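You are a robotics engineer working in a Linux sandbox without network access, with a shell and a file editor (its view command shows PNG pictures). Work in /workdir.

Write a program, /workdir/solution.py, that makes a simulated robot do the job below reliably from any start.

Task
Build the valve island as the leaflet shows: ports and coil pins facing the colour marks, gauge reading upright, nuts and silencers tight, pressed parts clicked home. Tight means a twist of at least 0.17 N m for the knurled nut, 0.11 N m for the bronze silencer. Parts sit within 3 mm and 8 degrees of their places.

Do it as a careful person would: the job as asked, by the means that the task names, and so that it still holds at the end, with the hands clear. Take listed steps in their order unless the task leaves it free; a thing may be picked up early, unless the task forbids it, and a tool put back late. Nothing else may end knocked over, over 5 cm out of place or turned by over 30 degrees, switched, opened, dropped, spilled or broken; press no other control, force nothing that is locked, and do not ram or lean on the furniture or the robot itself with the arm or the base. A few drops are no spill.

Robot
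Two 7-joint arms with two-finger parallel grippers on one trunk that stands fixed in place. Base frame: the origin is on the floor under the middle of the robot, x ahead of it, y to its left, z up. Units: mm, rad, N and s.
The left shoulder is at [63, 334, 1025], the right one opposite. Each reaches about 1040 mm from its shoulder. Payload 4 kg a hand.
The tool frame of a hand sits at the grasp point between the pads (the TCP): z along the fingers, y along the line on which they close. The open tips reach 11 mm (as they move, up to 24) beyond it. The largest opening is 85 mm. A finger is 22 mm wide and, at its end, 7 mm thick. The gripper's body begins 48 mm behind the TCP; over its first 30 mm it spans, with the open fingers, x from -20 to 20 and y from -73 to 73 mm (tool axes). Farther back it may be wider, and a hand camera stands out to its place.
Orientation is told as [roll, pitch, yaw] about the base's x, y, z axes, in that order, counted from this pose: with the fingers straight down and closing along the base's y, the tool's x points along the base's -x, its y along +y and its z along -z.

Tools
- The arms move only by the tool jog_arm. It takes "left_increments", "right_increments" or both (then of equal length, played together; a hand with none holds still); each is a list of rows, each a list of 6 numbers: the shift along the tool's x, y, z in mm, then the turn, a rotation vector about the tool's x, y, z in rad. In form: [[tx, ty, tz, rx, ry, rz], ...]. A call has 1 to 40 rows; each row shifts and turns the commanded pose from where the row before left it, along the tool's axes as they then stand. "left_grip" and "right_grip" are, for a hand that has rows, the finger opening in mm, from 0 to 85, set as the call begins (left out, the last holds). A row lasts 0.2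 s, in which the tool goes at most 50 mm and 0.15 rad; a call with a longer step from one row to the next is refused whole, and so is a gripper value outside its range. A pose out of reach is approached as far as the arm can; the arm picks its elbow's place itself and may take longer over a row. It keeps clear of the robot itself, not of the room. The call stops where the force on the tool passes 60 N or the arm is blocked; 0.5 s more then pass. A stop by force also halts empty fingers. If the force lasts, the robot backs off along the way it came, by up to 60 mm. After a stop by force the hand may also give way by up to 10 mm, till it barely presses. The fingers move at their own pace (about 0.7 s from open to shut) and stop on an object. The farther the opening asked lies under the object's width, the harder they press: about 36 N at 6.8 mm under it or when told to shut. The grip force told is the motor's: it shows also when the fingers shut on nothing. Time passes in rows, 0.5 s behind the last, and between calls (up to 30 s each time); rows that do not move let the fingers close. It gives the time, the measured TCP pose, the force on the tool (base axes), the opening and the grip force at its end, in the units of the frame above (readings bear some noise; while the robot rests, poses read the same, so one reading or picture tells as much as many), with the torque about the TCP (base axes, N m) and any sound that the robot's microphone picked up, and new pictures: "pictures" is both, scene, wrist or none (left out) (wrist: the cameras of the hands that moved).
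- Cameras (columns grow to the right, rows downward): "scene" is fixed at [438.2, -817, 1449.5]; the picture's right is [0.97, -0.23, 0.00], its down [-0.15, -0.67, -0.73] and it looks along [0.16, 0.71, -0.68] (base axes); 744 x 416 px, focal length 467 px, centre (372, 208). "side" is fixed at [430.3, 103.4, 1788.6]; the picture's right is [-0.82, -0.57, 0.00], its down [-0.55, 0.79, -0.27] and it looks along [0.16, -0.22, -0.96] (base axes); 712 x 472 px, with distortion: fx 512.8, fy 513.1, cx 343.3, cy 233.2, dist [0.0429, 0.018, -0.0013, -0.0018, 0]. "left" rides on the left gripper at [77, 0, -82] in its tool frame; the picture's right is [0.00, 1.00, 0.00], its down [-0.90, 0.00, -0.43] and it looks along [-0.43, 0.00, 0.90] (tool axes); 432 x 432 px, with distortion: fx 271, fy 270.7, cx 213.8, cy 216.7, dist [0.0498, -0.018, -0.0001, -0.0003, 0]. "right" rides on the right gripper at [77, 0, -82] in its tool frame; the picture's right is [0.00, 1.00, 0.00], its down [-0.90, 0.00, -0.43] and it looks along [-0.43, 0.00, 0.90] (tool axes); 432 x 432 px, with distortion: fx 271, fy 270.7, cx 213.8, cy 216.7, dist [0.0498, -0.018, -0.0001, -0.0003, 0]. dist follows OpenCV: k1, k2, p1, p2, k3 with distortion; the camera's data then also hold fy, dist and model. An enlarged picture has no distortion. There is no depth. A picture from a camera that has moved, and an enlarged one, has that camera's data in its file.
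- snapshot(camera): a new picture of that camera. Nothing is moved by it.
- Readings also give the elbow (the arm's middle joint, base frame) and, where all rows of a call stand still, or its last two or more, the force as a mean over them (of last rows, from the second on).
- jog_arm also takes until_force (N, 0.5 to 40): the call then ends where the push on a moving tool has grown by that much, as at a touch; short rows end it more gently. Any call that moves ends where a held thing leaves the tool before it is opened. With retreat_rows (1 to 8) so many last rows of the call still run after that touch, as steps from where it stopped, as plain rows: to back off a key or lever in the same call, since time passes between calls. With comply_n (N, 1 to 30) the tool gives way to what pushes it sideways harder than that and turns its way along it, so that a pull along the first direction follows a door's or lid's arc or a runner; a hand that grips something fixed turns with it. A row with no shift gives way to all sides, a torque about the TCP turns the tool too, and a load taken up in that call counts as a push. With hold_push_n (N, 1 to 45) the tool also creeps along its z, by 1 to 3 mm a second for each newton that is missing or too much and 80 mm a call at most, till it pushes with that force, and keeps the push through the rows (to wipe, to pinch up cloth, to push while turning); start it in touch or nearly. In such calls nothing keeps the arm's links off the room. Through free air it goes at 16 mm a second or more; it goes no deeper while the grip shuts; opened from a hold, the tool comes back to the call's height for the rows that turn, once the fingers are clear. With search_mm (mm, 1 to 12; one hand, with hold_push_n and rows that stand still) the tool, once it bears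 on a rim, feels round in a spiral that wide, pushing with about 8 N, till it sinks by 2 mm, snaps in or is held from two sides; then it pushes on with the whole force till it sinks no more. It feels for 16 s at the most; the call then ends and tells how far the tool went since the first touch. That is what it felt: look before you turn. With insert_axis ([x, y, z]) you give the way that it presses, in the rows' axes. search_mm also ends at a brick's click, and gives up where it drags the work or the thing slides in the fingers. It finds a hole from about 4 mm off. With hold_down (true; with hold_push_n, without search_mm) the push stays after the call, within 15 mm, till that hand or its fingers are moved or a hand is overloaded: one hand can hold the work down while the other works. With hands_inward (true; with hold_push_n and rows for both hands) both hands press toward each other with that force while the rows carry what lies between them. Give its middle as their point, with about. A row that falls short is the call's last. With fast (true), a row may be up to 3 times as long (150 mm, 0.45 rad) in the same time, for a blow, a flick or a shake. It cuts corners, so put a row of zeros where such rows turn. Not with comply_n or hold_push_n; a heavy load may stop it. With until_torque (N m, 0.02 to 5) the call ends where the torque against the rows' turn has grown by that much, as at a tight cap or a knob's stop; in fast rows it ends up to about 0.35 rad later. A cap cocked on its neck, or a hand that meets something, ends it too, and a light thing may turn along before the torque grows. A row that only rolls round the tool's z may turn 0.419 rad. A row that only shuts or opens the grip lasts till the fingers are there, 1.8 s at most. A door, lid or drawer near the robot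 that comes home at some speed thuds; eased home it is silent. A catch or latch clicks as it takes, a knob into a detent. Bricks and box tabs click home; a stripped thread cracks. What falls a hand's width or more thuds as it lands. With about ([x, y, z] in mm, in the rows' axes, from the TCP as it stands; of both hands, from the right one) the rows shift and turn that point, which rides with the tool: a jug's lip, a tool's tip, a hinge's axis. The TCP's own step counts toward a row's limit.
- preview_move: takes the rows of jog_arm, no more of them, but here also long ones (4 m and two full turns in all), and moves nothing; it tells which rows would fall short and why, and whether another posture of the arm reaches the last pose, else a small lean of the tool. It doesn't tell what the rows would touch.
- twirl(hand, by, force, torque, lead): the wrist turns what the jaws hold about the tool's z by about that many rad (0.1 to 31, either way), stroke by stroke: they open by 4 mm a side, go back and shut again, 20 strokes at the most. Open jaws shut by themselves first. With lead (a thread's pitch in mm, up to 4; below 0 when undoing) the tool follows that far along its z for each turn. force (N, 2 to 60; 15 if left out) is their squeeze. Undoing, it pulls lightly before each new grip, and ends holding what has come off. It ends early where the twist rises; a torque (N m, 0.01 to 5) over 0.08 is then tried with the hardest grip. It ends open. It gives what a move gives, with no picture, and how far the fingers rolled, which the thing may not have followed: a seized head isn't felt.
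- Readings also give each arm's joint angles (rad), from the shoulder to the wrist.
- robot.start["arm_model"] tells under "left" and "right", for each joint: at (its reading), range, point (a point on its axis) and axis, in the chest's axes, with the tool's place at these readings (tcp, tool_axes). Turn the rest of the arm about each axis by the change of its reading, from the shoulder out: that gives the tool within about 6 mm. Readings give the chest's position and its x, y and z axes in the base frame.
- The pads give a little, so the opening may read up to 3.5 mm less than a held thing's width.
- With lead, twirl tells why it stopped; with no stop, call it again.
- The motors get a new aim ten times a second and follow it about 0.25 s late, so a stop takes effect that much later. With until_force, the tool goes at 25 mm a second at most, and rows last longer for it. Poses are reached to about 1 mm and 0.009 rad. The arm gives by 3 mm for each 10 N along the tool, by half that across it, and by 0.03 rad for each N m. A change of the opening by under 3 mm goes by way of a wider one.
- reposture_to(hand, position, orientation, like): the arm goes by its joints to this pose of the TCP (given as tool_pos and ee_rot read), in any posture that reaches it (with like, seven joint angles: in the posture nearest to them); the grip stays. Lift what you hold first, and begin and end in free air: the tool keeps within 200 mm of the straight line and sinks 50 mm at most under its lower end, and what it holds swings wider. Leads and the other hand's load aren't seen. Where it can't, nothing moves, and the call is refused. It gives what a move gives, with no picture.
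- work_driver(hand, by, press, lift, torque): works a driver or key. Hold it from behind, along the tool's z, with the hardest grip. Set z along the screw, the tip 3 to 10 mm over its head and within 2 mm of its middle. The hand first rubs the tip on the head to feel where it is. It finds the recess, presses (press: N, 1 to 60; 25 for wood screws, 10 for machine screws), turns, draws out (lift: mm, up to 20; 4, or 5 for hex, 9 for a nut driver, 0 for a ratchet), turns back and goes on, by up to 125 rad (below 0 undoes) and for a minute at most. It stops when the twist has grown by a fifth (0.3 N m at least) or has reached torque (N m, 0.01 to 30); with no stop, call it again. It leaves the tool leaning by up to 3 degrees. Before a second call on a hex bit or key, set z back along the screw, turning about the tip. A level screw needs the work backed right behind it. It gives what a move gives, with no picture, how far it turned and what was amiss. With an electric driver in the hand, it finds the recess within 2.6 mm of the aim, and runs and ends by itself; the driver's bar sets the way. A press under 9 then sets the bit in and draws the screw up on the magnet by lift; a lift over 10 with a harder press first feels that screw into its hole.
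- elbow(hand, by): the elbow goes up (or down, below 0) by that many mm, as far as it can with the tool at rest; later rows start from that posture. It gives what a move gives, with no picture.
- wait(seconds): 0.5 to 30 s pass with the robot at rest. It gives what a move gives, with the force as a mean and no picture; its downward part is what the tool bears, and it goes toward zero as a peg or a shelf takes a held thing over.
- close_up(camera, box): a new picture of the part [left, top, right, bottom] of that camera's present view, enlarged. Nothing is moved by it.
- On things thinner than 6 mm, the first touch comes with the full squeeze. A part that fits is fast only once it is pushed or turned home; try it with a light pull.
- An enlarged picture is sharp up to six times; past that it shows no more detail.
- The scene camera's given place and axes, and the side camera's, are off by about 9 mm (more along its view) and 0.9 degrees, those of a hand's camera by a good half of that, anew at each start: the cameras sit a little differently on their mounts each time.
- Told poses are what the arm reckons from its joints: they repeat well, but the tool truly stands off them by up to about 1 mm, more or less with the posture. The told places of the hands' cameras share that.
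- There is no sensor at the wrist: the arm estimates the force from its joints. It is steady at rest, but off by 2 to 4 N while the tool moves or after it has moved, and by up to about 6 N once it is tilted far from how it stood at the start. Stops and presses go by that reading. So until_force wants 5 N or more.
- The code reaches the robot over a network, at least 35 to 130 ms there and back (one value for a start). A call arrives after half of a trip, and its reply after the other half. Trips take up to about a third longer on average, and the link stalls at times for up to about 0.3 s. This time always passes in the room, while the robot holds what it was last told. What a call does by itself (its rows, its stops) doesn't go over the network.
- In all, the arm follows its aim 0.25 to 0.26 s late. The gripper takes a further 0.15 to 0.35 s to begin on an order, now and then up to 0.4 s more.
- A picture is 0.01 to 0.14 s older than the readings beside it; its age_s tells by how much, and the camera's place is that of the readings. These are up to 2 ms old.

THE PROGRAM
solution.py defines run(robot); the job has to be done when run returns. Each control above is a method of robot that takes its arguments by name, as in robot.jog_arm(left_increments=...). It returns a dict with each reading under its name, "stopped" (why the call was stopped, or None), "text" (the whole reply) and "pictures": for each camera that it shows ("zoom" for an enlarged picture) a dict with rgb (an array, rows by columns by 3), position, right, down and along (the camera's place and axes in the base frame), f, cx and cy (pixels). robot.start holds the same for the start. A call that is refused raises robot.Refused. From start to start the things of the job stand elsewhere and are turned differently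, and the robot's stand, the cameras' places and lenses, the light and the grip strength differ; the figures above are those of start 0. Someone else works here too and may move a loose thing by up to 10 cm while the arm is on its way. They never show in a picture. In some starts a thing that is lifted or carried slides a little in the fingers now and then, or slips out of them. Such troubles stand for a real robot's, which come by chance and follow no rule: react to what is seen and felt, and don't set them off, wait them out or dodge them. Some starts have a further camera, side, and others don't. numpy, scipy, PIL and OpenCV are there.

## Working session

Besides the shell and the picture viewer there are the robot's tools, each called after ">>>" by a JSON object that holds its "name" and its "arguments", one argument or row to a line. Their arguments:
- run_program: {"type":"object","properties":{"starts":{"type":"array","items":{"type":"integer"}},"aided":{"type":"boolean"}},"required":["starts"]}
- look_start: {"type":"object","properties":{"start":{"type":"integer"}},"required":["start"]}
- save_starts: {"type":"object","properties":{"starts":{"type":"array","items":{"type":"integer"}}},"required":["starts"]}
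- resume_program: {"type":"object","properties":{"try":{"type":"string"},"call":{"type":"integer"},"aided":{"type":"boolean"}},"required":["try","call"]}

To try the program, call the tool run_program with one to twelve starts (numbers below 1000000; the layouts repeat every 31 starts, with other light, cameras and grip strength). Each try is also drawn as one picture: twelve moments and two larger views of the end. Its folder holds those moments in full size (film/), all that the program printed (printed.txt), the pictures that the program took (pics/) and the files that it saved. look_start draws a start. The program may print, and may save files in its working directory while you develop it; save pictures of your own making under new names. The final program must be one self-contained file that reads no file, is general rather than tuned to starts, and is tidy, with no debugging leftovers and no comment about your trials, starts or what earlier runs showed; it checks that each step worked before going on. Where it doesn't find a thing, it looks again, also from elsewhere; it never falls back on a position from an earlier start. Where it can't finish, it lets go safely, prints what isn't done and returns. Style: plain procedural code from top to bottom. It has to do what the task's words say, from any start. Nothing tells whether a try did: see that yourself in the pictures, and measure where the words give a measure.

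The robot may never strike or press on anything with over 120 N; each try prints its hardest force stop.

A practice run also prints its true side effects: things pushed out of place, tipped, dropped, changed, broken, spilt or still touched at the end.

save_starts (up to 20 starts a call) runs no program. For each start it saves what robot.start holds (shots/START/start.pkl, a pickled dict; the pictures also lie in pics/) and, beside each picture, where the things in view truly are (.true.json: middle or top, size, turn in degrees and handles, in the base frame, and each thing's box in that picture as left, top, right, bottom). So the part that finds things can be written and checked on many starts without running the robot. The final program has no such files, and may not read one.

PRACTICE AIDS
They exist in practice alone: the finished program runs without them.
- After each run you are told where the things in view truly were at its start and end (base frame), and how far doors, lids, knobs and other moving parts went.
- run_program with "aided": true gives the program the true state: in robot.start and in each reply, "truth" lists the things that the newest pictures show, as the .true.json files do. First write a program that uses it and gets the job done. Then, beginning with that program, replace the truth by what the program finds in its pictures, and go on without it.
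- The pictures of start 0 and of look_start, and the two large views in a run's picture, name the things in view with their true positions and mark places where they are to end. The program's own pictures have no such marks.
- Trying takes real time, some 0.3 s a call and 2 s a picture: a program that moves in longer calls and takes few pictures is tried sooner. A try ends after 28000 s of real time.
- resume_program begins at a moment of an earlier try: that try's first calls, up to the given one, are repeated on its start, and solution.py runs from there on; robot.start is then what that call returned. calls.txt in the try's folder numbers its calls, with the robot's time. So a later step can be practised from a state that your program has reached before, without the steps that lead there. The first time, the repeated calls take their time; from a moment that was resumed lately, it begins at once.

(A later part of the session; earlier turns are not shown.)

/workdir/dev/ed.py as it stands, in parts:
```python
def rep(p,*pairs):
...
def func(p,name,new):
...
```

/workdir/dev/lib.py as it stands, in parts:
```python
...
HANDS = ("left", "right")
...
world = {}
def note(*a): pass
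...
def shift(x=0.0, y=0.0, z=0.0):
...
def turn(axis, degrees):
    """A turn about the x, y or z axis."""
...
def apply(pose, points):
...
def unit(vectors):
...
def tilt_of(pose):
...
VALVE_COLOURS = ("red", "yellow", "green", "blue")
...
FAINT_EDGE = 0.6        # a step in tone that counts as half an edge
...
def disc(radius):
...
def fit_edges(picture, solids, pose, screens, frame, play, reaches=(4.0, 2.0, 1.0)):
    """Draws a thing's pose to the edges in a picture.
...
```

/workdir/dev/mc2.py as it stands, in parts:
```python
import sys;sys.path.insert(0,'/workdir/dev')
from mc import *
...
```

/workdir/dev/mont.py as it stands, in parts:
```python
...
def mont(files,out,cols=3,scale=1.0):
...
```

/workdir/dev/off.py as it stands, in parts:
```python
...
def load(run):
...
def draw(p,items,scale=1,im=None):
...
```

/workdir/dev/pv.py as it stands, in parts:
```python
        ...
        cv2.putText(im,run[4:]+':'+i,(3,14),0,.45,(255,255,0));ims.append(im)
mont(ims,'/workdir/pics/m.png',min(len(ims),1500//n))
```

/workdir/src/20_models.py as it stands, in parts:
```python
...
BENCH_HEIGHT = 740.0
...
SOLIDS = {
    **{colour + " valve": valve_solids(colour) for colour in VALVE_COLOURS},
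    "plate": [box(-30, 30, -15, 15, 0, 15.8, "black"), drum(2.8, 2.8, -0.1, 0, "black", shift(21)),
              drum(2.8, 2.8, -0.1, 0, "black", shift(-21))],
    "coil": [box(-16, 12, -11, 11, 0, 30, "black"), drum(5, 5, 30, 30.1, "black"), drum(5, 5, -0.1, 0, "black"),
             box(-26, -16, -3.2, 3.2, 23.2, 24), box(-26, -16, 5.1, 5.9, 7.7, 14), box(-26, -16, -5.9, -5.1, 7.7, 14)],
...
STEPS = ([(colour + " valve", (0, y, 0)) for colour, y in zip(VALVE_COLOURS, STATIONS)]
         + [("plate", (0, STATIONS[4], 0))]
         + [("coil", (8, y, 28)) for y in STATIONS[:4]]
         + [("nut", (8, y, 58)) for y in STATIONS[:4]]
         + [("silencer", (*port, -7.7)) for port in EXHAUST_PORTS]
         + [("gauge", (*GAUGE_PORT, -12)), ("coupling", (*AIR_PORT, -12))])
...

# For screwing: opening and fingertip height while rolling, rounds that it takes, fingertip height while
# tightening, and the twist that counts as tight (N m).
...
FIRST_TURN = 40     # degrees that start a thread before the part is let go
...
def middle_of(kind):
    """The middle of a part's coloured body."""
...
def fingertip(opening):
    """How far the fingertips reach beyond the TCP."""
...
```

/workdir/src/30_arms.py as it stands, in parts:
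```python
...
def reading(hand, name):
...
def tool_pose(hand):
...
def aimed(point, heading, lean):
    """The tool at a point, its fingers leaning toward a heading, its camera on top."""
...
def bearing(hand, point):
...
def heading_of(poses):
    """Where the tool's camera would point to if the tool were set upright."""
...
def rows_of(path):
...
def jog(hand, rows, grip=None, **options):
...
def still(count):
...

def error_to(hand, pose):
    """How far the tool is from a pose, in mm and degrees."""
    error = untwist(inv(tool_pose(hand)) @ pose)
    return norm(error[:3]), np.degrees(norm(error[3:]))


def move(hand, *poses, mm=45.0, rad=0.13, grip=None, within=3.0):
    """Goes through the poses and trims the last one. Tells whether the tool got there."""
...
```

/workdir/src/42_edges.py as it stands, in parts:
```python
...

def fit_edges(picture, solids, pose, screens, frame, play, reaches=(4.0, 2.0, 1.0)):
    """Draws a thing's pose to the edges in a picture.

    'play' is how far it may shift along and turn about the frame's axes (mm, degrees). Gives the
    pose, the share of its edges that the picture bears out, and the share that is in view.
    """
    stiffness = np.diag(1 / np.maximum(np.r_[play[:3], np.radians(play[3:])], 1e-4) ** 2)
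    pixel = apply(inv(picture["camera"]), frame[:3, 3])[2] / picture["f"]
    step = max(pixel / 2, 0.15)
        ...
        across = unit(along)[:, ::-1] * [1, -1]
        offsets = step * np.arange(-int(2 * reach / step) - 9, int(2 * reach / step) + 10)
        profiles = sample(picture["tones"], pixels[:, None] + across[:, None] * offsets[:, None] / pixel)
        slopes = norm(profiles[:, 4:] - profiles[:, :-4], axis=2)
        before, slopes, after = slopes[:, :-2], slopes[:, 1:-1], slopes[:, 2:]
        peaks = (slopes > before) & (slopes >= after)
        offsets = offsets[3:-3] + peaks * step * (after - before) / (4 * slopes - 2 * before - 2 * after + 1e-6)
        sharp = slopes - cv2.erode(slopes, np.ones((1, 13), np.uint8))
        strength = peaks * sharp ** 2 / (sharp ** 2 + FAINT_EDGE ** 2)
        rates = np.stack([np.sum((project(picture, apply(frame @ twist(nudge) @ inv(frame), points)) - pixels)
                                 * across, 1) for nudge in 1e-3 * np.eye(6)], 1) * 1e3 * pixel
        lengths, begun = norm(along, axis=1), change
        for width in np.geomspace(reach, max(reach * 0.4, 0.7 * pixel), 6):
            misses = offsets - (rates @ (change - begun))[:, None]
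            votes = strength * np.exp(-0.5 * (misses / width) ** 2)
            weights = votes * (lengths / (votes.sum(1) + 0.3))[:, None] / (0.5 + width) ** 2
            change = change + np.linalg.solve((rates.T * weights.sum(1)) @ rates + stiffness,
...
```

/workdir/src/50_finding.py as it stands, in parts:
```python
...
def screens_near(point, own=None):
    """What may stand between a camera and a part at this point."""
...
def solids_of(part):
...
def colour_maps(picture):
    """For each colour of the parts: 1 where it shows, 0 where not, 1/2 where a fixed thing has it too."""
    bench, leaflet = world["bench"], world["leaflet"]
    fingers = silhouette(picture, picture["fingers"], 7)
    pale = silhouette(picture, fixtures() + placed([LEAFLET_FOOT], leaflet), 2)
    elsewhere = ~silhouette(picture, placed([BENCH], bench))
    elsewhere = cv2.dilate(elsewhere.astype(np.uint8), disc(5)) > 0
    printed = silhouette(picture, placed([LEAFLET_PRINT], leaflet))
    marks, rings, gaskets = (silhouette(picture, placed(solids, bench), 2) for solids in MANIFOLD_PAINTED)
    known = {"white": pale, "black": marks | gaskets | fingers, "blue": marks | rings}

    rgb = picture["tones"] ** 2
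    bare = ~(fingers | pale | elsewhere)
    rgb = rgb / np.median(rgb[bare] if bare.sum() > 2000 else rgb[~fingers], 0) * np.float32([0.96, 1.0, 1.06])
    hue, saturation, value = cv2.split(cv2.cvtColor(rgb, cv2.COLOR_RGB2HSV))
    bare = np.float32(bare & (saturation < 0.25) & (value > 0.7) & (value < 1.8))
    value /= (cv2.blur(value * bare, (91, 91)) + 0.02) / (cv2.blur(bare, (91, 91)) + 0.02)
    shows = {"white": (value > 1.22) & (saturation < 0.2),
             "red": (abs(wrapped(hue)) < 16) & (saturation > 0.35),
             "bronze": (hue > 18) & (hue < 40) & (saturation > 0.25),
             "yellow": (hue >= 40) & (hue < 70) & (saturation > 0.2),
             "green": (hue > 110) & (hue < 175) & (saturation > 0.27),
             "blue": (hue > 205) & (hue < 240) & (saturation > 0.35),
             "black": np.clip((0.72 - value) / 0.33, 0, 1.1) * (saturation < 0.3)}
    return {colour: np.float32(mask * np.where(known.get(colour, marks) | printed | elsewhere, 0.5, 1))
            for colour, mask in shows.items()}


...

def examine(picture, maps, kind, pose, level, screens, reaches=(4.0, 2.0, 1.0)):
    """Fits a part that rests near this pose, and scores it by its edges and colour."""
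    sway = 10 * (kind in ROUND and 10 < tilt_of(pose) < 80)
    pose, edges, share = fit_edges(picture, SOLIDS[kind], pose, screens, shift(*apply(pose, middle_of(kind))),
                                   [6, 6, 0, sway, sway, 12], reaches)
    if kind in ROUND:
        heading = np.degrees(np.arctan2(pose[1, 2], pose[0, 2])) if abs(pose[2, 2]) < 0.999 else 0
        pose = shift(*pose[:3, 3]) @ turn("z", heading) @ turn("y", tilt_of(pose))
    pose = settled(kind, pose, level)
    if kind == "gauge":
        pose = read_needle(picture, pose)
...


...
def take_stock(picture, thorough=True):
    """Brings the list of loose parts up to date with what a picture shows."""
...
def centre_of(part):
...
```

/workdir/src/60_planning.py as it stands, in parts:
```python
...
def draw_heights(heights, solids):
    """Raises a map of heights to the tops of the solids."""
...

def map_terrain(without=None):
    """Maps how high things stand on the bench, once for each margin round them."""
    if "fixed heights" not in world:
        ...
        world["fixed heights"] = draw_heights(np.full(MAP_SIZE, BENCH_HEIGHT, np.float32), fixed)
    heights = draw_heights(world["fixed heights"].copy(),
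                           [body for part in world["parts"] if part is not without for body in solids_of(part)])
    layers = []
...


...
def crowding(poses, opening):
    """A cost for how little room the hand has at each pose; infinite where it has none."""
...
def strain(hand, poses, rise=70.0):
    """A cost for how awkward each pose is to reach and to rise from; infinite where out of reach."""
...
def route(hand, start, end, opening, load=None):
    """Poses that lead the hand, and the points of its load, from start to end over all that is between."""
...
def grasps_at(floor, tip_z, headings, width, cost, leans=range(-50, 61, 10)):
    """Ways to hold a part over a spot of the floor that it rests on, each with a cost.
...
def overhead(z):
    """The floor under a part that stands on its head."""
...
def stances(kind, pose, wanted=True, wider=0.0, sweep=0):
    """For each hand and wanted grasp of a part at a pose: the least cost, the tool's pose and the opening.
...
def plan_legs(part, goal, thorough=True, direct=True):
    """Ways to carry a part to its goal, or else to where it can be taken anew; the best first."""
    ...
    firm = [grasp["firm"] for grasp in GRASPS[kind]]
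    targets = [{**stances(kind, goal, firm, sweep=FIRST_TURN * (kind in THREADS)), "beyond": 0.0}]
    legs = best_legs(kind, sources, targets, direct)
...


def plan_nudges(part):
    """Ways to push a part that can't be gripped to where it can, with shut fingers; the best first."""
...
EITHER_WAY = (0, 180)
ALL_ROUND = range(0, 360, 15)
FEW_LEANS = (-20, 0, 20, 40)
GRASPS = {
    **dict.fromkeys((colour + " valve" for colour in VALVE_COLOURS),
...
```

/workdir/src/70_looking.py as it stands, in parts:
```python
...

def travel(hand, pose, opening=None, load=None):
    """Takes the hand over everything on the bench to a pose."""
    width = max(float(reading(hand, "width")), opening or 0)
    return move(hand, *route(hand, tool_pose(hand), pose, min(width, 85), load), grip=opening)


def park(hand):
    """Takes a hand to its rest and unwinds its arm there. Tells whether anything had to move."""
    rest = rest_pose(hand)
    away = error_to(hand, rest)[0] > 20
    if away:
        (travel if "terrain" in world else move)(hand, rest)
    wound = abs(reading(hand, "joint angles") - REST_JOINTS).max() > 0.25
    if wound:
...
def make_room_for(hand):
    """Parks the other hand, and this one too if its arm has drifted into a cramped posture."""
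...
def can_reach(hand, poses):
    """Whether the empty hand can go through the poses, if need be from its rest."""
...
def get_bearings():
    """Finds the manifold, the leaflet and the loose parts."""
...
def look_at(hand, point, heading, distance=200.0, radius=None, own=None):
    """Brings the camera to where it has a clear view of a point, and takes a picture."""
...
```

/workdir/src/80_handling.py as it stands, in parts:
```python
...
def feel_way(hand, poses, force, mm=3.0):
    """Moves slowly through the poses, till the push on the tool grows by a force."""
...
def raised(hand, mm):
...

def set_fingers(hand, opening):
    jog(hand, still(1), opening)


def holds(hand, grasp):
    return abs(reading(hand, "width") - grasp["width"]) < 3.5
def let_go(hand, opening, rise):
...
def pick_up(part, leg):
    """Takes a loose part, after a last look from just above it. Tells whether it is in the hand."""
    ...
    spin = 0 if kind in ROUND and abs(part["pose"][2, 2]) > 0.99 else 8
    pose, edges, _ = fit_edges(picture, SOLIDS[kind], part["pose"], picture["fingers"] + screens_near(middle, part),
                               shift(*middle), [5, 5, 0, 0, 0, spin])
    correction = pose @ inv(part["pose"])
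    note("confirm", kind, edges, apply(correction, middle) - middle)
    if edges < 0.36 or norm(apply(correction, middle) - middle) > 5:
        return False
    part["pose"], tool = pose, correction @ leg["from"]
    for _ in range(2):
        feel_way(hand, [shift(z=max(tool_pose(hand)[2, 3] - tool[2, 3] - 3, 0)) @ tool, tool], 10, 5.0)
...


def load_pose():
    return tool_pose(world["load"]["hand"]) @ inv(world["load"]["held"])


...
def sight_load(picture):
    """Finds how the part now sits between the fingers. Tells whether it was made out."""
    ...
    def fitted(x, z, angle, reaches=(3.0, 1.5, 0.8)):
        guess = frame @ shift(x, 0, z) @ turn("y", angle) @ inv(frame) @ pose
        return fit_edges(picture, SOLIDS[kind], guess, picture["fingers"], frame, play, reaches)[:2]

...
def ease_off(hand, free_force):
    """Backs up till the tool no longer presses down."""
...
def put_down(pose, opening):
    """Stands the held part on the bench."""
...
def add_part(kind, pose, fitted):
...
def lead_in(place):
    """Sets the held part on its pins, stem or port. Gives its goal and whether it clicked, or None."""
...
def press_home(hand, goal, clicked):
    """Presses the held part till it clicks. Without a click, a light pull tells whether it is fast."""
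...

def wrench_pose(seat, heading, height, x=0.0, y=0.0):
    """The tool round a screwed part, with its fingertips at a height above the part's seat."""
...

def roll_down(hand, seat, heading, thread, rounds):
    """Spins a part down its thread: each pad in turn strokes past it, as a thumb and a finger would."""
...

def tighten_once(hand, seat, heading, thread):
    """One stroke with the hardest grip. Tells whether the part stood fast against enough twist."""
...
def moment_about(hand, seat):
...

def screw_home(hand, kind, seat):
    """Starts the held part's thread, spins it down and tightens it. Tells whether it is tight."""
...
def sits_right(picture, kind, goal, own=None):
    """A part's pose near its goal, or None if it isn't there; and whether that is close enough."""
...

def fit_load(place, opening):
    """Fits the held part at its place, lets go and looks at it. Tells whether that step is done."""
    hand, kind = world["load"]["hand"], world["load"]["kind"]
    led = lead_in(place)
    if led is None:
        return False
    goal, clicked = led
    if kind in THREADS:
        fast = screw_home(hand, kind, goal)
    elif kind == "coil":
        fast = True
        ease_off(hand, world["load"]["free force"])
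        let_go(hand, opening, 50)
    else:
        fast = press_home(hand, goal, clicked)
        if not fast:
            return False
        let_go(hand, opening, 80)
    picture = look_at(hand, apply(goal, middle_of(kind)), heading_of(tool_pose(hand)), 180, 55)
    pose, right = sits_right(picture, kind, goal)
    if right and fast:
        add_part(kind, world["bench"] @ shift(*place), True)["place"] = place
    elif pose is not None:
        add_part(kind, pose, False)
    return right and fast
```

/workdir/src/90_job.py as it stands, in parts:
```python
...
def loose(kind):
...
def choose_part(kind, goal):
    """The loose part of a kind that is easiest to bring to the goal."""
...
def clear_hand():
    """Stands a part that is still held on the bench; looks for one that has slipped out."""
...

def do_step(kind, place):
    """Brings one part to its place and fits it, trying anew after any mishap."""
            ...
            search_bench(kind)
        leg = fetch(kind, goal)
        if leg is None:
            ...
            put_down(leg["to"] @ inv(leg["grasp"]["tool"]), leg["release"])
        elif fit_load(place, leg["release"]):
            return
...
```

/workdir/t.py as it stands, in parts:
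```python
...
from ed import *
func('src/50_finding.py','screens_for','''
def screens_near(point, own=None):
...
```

```bash
cd /workdir && cat > /tmp/e.py <<'E'
import sys;sys.path.insert(0,'/workdir/dev')
from ed import *
# threads
s=open('/workdir/src/20_models.py').read()
a=s.index('# For screwing');b=s.index('FIRST_TURN')
s=s[:a]+'''# For screwing: the hand's lean, its opening and fingertip height while rolling, the rounds that it takes,
# the fingertip height while tightening, and the twist that counts as tight (N m).
THREADS = {"nut": {"lean": 25, "opening": 26.5, "rolling": 7.5, "rounds": 27, "tightening": 7.0, "twist": 0.17},
           "silencer": {"lean": 16, "opening": 21.0, "rolling": 27.0, "rounds": 17, "tightening": 13.0, "twist": 0.11}}
STROKE = 36         # degrees that a tightening stroke goes to either side
'''+s[b:]
open('/workdir/src/20_models.py','w').write(s)
H='src/80_handling.py'
func(H,'wrench_pose','''
def wrench_pose(seat, thread, heading, height, x=0.0, y=0.0):
    """The tool round a screwed part, with its fingertips at one of the thread's heights."""
    tips = aimed([3 + x, y, thread[height]], 0, thread["lean"])
    return seat @ turn("z", heading) @ tips @ shift(z=-fingertip(24))
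''')
func(H,'roll_down','''
def roll_down(hand, seat, thread, heading, rounds):
    """Spins a part down its thread: each pad in turn strokes past it, as a thumb and a finger would."""
    middle = wrench_pose(seat, thread, heading, "rolling")
    move(hand, middle, mm=10)
    lap = [wrench_pose(seat, thread, heading, "rolling", side * x, -4 * side) for side in (1, -1) for x in (-12, 12)]
    jog(hand, still(2) + rows_of([tool_pose(hand), *lap * rounds, middle]) + still(1), thread["opening"])
    set_fingers(hand, 33)
''')
func(H,'tighten_once','''
def tighten_once(hand, seat, thread, heading):
    """One stroke with the hardest grip. Gives the twists that the part stood fast against.

    Once it no longer turns along, its corners force the pads apart. The twist is then at its
    height, and is read as what the arm is relieved of on letting go.
    """
    poses = [wrench_pose(seat, thread, heading - angle, "tightening", 1) for angle in range(-STROKE, STROKE + 1, 6)]
    move(hand, poses[0], within=1.0)
    set_fingers(hand, 0)
    least, twists = reading(hand, "width"), []
    for row in rows_of(poses):
        least = min(least, reading(hand, "width"))
        if least < 15 or jog(hand, [row] + still(1))["stopped"]:
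            break
        if reading(hand, "width") > least + 0.6:
            loaded = moment_about(hand, seat)
            note("climb", float(least), float(reading(hand, "width")))
            set_fingers(hand, 33)
            twists.append(loaded - moment_about(hand, seat))
            note("twist", twists[-1])
            if twists[-1] > 1.2 * thread["twist"]:
                return twists
            set_fingers(hand, 0)
            least = reading(hand, "width")
    set_fingers(hand, 33)
    return twists
''')
func(H,'screw_home','''
def screw_home(hand, thread, seat):
    """Starts the held part's thread, spins it down and tightens it. Gives the twist that it stood."""
    start = tool_pose(hand)
    jog(hand, rows_of([seat @ turn("z", -angle) @ inv(seat) @ start for angle in np.linspace(0, FIRST_TURN, 7)]))
    ease_off(hand, world["load"]["free force"])
    let_go(hand, 33, 30)
    headings = np.arange(-90, 91, 10)
    sweeps = np.array([[wrench_pose(seat, thread, heading + angle, "tightening") for heading in headings]
                       for angle in (-STROKE, 0, STROKE)])
    heading = headings[sum(strain(hand, poses, 0) + np.minimum(crowding(poses, 33), 20) for poses in sweeps).argmin()]
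    ready = wrench_pose(seat, thread, heading, "rolling")
    if not move(hand, shift(z=35) @ ready, ready, mm=20):
        raise RuntimeError("the fingers could not get round a part to screw it down")
    twists, latest = [], []
    for rounds in (thread["rounds"], 4, 0, 8, 0, 16, 0):
        if rounds and not latest:
            roll_down(hand, seat, thread, heading, rounds)
        latest = tighten_once(hand, seat, thread, heading)
        twists += latest
        if max(twists, default=0) > 1.2 * thread["twist"] or len(twists) > 5:
            break
    move(hand, raised(hand, 50))
    return max(twists, default=0)
''')
func(H,'fit_load','''
def fit_load(place, opening):
    """Fits the held part at its place, lets go and looks at it. Tells whether it is on the island."""
    hand, kind = world["load"]["hand"], world["load"]["kind"]
    led = lead_in(place)
    if led is None:
        return False
    goal, clicked = led
    fast = False
    if kind in THREADS:
        fast = screw_home(hand, THREADS[kind], goal) >= THREADS[kind]["twist"]
    elif kind == "coil":
        ease_off(hand, world["load"]["free force"])
        let_go(hand, opening, 50)
    else:
        fast = press_home(hand, goal, clicked)
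        if not fast:
            return False
        let_go(hand, opening, 80)
    picture = look_at(hand, apply(goal, middle_of(kind)), heading_of(tool_pose(hand)), 180, 55)
    pose, right = sits_right(picture, kind, goal)
    if pose is None and not fast:
        return False
    if kind == "coil" and not right:
        add_part(kind, pose, False)
        return False
    if kind in THREADS and not fast:
        world["faults"].append(f"a {kind} did not stand the twist asked for")
    add_part(kind, world["bench"] @ shift(*place), True)["place"] = place
    return True
''')
rep(H,'''    pose, edges, _ = fit_edges(picture, SOLIDS[kind], part["pose"], picture["fingers"] + screens_near(middle, part),
                               shift(*middle), [5, 5, 0, 0, 0, spin])
    correction = pose @ inv(part["pose"])
    note("confirm", kind, edges, apply(correction, middle) - middle)
    if edges < 0.36 or norm(apply(correction, middle) - middle) > 5:
        return False
    part["pose"], tool = pose, correction @ leg["from"]
''','''    screens = picture["fingers"] + screens_near(middle, part)
    pose, edges, share = fit_edges(picture, SOLIDS[kind], part["pose"], screens, shift(*middle),
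                                   [5, 5, 3 * may_stand_in_hole(kind, part["pose"]), 0, 0, spin])
    correction = pose @ inv(part["pose"]) if share > 0.3 else np.eye(4)
    note("confirm", kind, edges, share, apply(correction, middle) - middle)
    if share > 0.3 and (edges < 0.36 or norm(apply(correction, middle) - middle) > 5):
        return False
    part["pose"], tool = correction @ part["pose"], correction @ leg["from"]
''','''def load_pose():''','''def nudge(part):
    """Pushes a part that no grasp can reach toward more room."""
    for plan in plan_nudges(part)[:8]:
        hand, above = plan["hand"], shift(z=50) @ plan["from"]
        make_room_for(hand)
        if can_reach(hand, [above, plan["from"], plan["to"]]):
            note("nudge", plan["cost"], plan["push"][:2, 3], plan["from"][:3, 2])
            map_terrain()
            if travel(hand, above, 0):
                feel_way(hand, [plan["from"], plan["to"]], 10, 5.0)
                if error_to(hand, plan["to"])[0] < 10:
                    part["pose"] = plan["push"] @ part["pose"]
                back = shift(*-4 * unit(plan["push"][:3, 3])) @ tool_pose(hand)
                move(hand, back, shift(z=50) @ back, mm=15, within=25)
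            return


def load_pose():''')
# finding
F='src/50_finding.py'
rep(F,'''    return {colour: np.float32(mask * np.where(known.get(colour, marks) | printed | elsewhere, 0.5, 1))
            for colour, mask in shows.items()}
''','''    known["white"] = pale & ~rimmed_discs(value, picture["f"] / (picture["camera"][2, 3] - BENCH_HEIGHT - 50))
    return {colour: np.float32(mask * np.where(known.get(colour, marks) | printed | elsewhere, 0.5, 1))
            for colour, mask in shows.items()}


def rimmed_discs(value, scale):
    """Where a dark rim parts a pale disc of the dial's size from its surroundings."""
    pale = np.uint8((value > 1.1) & (value > 0.8 * cv2.dilate(value, disc(3))))
    mask = np.zeros_like(pale)
    for contour in cv2.findContours(pale, cv2.RETR_LIST, cv2.CHAIN_APPROX_SIMPLE)[0]:
        hull = cv2.convexHull(contour)
        radius = cv2.minEnclosingCircle(hull)[1]
        if 14 < radius / scale < 24 and cv2.contourArea(hull) > 2.5 * radius ** 2:
            cv2.fillConvexPoly(mask, hull, 1)
    return cv2.dilate(mask, disc(1)) > 0
''','''known = {"white": pale, "black"''','''known = {"black"''',
'''def examine(''','''def may_stand_in_hole(kind, pose):
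    return kind in ("silencer", "coupling", "gauge") and tilt_of(pose) < 45 and pose[2, 3] > BENCH_HEIGHT + 3


def examine(''',
'''    pose, edges, share = fit_edges(picture, SOLIDS[kind], pose, screens, shift(*apply(pose, middle_of(kind))),
                                   [6, 6, 0, sway, sway, 12], reaches)
''','''    sunk = may_stand_in_hole(kind, pose)
    pose, edges, share = fit_edges(picture, SOLIDS[kind], pose, screens, shift(*apply(pose, middle_of(kind))),
                                   [6, 6, 8 * sunk, sway, sway, 12], reaches)
    level = max(pose[2, 3], BENCH_HEIGHT + 4) if sunk else level
''')
# planning
rep('src/60_planning.py','def map_terrain(without=None):','def map_terrain(without=None, parts=None):',
'''    heights = draw_heights(world["fixed heights"].copy(),
                           [body for part in world["parts"] if part is not without for body in solids_of(part)])''',
'''    parts = [part for part in world["parts"] if part is not without] if parts is None else parts
    heights = draw_heights(world["fixed heights"].copy(), [body for part in parts for body in solids_of(part)])''')
func('src/70_looking.py','travel','''
def travel(hand, pose, opening=None, load=None):
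    """Takes the hand over everything on the bench to a pose, where it is to have an opening."""
    width = min(float(reading(hand, "width")), 85)
    narrow, wide = sorted((width, width if opening is None else opening))
    if wide - narrow < 5 or np.isfinite(crowding(np.array([tool_pose(hand), pose]), round(wide))).all():
        return move(hand, *route(hand, tool_pose(hand), pose, wide, load), grip=opening)
    set_fingers(hand, narrow)
    there = move(hand, *route(hand, tool_pose(hand), pose, narrow))
    if there and opening > narrow:
        set_fingers(hand, opening)
    return there
''')
func(H,'set_fingers','')
rep('src/30_arms.py','def error_to(','''def set_fingers(hand, opening):
    jog(hand, still(1), opening)


def error_to(''')
J='src/90_job.py'
func(J,'fetch','''
def fetch(part, goal, direct=True):
    """Looks closely at a loose part and picks it up. Gives the plan that it followed, or None."""
    kind, spot, misses = part["kind"], centre_of(part), part.get("misses", 0)
    legs = plan_legs(part, goal, thorough=False)
    hand = legs[0]["hand"] if legs else HANDS[int(spot[1] < 0)]
    heading = heading_of(legs[0]["from"]) if legs else bearing(hand, spot)
    take_stock(look_at(hand, spot, heading + (0, 40, -40)[misses % 3], own=part))
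    part = min(loose(kind), key=lambda part: norm(centre_of(part) - spot), default=None)
    if part is None or norm(centre_of(part) - spot) > 40:
        return None
    part["misses"] = misses + 1
    legs = plan_legs(part, goal, direct=direct)
    skipped = 2 * max(misses - 1, 0)
    for leg in (legs[skipped:] + legs[:skipped])[:15]:
        hand = leg["hand"]
        make_room_for(hand)
        if can_reach(hand, [shift(z=70) @ leg["from"], leg["from"], shift(z=70) @ leg["from"],
                            shift(z=60) @ leg["to"], leg["to"]]):
            note("leg", kind, leg, part)
            return leg if pick_up(part, leg) else None
    nudge(part)
    return None
''')
rep(J,'''def do_step(kind, place):''','''def gets_hemmed_in(part):
    """Whether the parts that are fitted before it would leave the hand much less room to take it."""
    if abs(apply(inv(world["bench"]), centre_of(part))[0]) > 130:
        return False
    last = max(index for index, (kind, _) in enumerate(STEPS) if kind == part["kind"])
    costs = []
    for steps in (STEPS[:last], []):
        map_terrain(parts=[{"kind": kind, "pose": world["bench"] @ shift(*place)} for kind, place in steps])
        costs.append(stances(part["kind"], part["pose"])["cost"].min())
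        if costs[0] < 7:
            return False
    return costs[0] > costs[1] + 3


def bring_forward():
    """Stands such parts in the open as the growing island would put out of reach."""
    for _ in range(6):
        part = next(filter(gets_hemmed_in, world["parts"]), None)
        if part is None:
            break
        leg = fetch(part, world["bench"] @ shift(*dict(STEPS)[part["kind"]]), direct=False)
        if leg:
            put_down(leg["to"] @ inv(leg["grasp"]["tool"]), leg["release"])
        if world["load"]:
            clear_hand()
    map_terrain()


def do_step(kind, place):''','leg = fetch(kind, goal)','leg = fetch(choose_part(kind, goal), goal)')
func(J,'run','''
def inspect():
    """Looks the finished island over once more, and notes the parts that are not at their places."""
    for hand, y in (("left", 81), ("left", -27), ("right", -170)):
        manifold = world["manifold"][hand]
        picture = look_at(hand, apply(manifold, [0, y, 30]), 0, 200, 100)
        for part in world["parts"]:
            if part["fitted"] and abs(part["place"][1] - y) < 65:
                if not sits_right(picture, part["kind"], manifold @ shift(*part["place"]), part)[1]:
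                    world["faults"].append(f"a {part['kind']} was not seen to sit right")


def withdraw():
    """Stands on the bench whatever is still held, and takes both hands clear."""
    for action in [clear_hand] * bool(world["load"]) + [lambda: park("left"), lambda: park("right")]:
        try:
            action()
        except (RuntimeError, world["robot"].Refused) as trouble:
            print(f"While withdrawing: {trouble}.")


def run(robot):
    world.clear()
    world.update({"robot": robot, "reading": robot.start, "lens": robot.start["pictures"], "manifold": {},
                  "mount error": {hand: np.eye(4) for hand in HANDS}, "parts": [], "load": None, "searches": 0,
                  "faults": []})
    steps = list(STEPS)
    try:
        get_bearings()
        bring_forward()
        while steps:
            do_step(*steps[0])
            steps.pop(0)
        inspect()
    except (RuntimeError, robot.Refused) as trouble:
        world["faults"] += [str(trouble)] + [f"a {kind} is not fitted" for kind, _ in steps]
    withdraw()
    print("Not done: " + "; ".join(world["faults"]) + "." if world["faults"] else "The valve island is built.")
''')
E
python3 /tmp/e.py && ./mk.sh dev/none.py; cat /tmp/o1; echo; cat /tmp/o2
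```

```text
nut staged 4 nudged 1 bad 0 t 2.2 7.2
coil staged 16 nudged 0 bad 0 t 1.1 4.2
plate staged 2 nudged 0 bad 0 t 0.4 2.7
blue valve staged 5 nudged 0 bad 0 t 2.4 20.4
gauge staged 6 nudged 0 bad 0 t 1.4 7.9
coupling staged 0 nudged 0 bad 0 t 2.2 3.9

silencer staged 13 nudged 3 bad 3 t 4.6 7.9 (618,24 94,-3 h89 t90) (668,24 84,61 h264 t90) (668,-76 73,-68 h128 t90)
coupling staged 14 nudged 4 bad 1 t 5.3 8.4 (668,24 65,71 h162 t180)
coil staged 7 nudged 12 bad 5 t 3.8 19.3 (718,-26 110,-323 h62 t90) (668,74 78,-59 h282 t90) (618,-76 178,181 h349 t90) (618,-26 77,60 h213 t90) (618,-76 195,-443 h59 t90)
blue valve staged 4 nudged 6 bad 3 t 5.7 16.4 (768,-76 91,-341 h65 t90) (768,-26 112,-415 h354 t90) (618,74 83,-131 h287 t90)
```

```bash
cd /workdir && pkill -f mc2.py; cat > /tmp/e.py <<'E'
import sys;sys.path.insert(0,'/workdir/dev')
from ed import *
func('src/60_planning.py','beside','''
def beside(z, radius, side=180):
    """The floor under a part that lies on its side, with the heading 'side' of its own frame pointing up."""
    return turn("z", side) @ shift(z=z) @ turn("y", 90) @ shift(z=-radius)
''')
s=open('/workdir/src/60_planning.py').read()
s=s[:s.index('GRASPS = {')]+'''VALVE_GRASPS = (grasps_at(shift(-3), 8, EITHER_WAY, 30, 0)
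                + grasps_at(shift(8), 40, ALL_ROUND, 9, 3)
                + grasps_at(shift(-4.6), 10, CROSSWISE, 69, 5)
                + grasps_at(shift(-17) @ beside(14, 15, 90), 8, CROSSWISE, 29, 5, FEW_LEANS)
                + grasps_at(shift(-17) @ beside(14, 15, 270), 8, CROSSWISE, 29, 5, FEW_LEANS)
                + grasps_at(beside(14, 30), 35, EITHER_WAY, 30, 5, FEW_LEANS))
GRASPS = {
    **{colour + " valve": VALVE_GRASPS for colour in VALVE_COLOURS},
    "plate": (grasps_at(shift(), 3, [0], 30, 0)
              + grasps_at(shift(), 3, [90], 60, 1)
              + grasps_at(shift(y=4), 13, [90], 60, 4, (20, 24, 30))
              + grasps_at(beside(8, 15, 90), 12, CROSSWISE, 16, 4, FEW_LEANS)
              + grasps_at(overhead(16), 3, [90], 60, 4)),
    "coil": (grasps_at(shift(-1), 10, EITHER_WAY, 22, 0)
             + grasps_at(shift(-1), 21, EITHER_WAY, 22, 3)
             + grasps_at(shift(-7), 6, CROSSWISE, 38, 6)
             + grasps_at(shift(-2) @ beside(15, 11, 90), 6, CROSSWISE, 30, 4)
             + grasps_at(shift(-2) @ beside(15, 11, 270), 6, CROSSWISE, 30, 4)
             + grasps_at(beside(15, 12), 10, EITHER_WAY, 22, 4, FEW_LEANS)
             + grasps_at(overhead(30), 10, EITHER_WAY, 22, 4)),
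    "nut": (grasps_at(shift(), 3, [0], 24, 0)
            + grasps_at(shift(), 8.5, [0], 24, 2.5, range(-25, 31, 5))
            + grasps_at(shift(2), 14, [0], 24, 4, (20, 22, 24, 27, 30))
            + grasps_at(beside(9, 12), 6, EITHER_WAY, 24, 4, FEW_LEANS)
            + grasps_at(overhead(15), 3, [0], 24, 4)),
    "silencer": (grasps_at(shift(), 21, [0], 20, 0)
                 + grasps_at(shift(), 35, [0], 19, 4)
                 + grasps_at(beside(29, 10), 6, EITHER_WAY, 20, 3, FEW_LEANS)
                 + grasps_at(beside(21.6, 10), 4, CROSSWISE, 43, 4, [0])),
    "coupling": (grasps_at(shift(), 27, [0], 23, 0)
                 + grasps_at(shift(), 37, [0], 23, 3)
                 + grasps_at(beside(35, 11.5), 7, EITHER_WAY, 23, 3, FEW_LEANS)
                 + grasps_at(beside(26, 11.5), 5, CROSSWISE, 52, 4, [0])),
    "gauge": (grasps_at(shift(), 24, ALL_ROUND, 39.4, 0)
              + grasps_at(beside(31, 19.7), 12, EITHER_WAY, 39.4, 4, FEW_LEANS)
              + grasps_at(overhead(40), 3, ALL_ROUND, 39.4, 4, (-50, 50, 60))),
}
'''
s=s.replace("ALL_ROUND = ","CROSSWISE = (90, 270)\nALL_ROUND = ")
open('/workdir/src/60_planning.py','w').write(s)
E
python3 /tmp/e.py && ./mk.sh dev/none.py; cat > dev/tload.py <<'E'
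"""in-hand fits on all logged pictures"""
import sys;sys.path.insert(0,'/workdir/dev')
from off import *
out=[]
lib.note=lambda *a: out.append(a)
ims=[];rows={}
for run in sys.argv[1:]:
    L=load(run)
    for i,p in enumerate(L):
        if p['tag'] not in('lead_in','put_down'): continue
        world.update(pickle.loads(p['state']));lib.tool_pose=lambda h:p['tool'];ld=world['load']
        sight_load(p);_,k,sc,d,a=out[-1]
        rows.setdefault(k.split()[-1],[]).append(sc)
        if norm(d)>2 or norm(a)>3:
            print(run,i,k,ld['grasp']['width'],round(sc,2),d,round(a[1],1))
            im=draw(p,[(SOLIDS[k],p['tool']@inv(ld['held']))],1.3)[95:465,95:465].copy();cv2.putText(im,run[9:]+':'+str(i),(3,14),0,.45,(255,255,0));ims.append(im)
for k,v in rows.items(): print(k,len(v),np.percentile(v,[0,10,50,100]))
if ims: mont(ims[:12],'/workdir/pics/m.png',4)
E
cat > /tmp/e.py <<'E'
import sys;sys.path.insert(0,'/workdir/dev')
from ed import *
rep('src/42_edges.py','reaches=(4.0, 2.0, 1.0)):','reaches=(4.0, 2.0, 1.0), faint=FAINT_EDGE):','FAINT_EDGE ** 2','faint ** 2')
rep('src/80_handling.py','frame, play, reaches)[:2]','frame, play, reaches, FAINT_EDGE / 3)[:2]')
E
python3 /tmp/e.py && ./mk.sh dev/none.py; OMP_NUM_THREADS=1 python3 dev/tload.py 013_start9 013_start15 013_start8 013_start5 013_start3 013_start2
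```

```text
013_start15 39 plate 60 0.84 [-0.32 -0.13 -2.65] 11.6
013_start15 40 plate 60 0.76 [-0.95  0.1  -3.16] -10.8
013_start15 64 coil 22 0.6 [-0.09 -0.42 -4.87] 0.6
013_start8 47 coil 22 0.6 [ 2.83  0.17 -9.1 ] -27.1
013_start8 103 silencer 19 0.68 [-0.5   0.37 -4.21] -2.0
013_start8 111 coupling 22.4 0.74 [ 1.86  0.04 -1.13] 1.8
013_start5 39 plate 30 0.93 [ 0.78 -0.22 -2.03] 2.1
013_start3 43 green valve 9 0.74 [1.64 0.04 1.59] 0.9
013_start3 51 plate 60 0.89 [ 0.23  0.05 -0.54] 4.9
013_start2 39 plate 60 0.84 [ 0.63 -0.05 -0.73] 4.9
valve 24 [0.56 0.58 0.65 0.9 ]
plate 12 [0.74 0.77 0.87 0.93]
coil 28 [0.56 0.6  0.75 0.84]
nut 23 [0.66 0.69 0.79 0.83]
silencer 8 [0.57 0.61 0.66 0.78]
gauge 3 [0.83 0.83 0.84 0.86]
coupling 3 [0.73 0.73 0.74 0.84]
```

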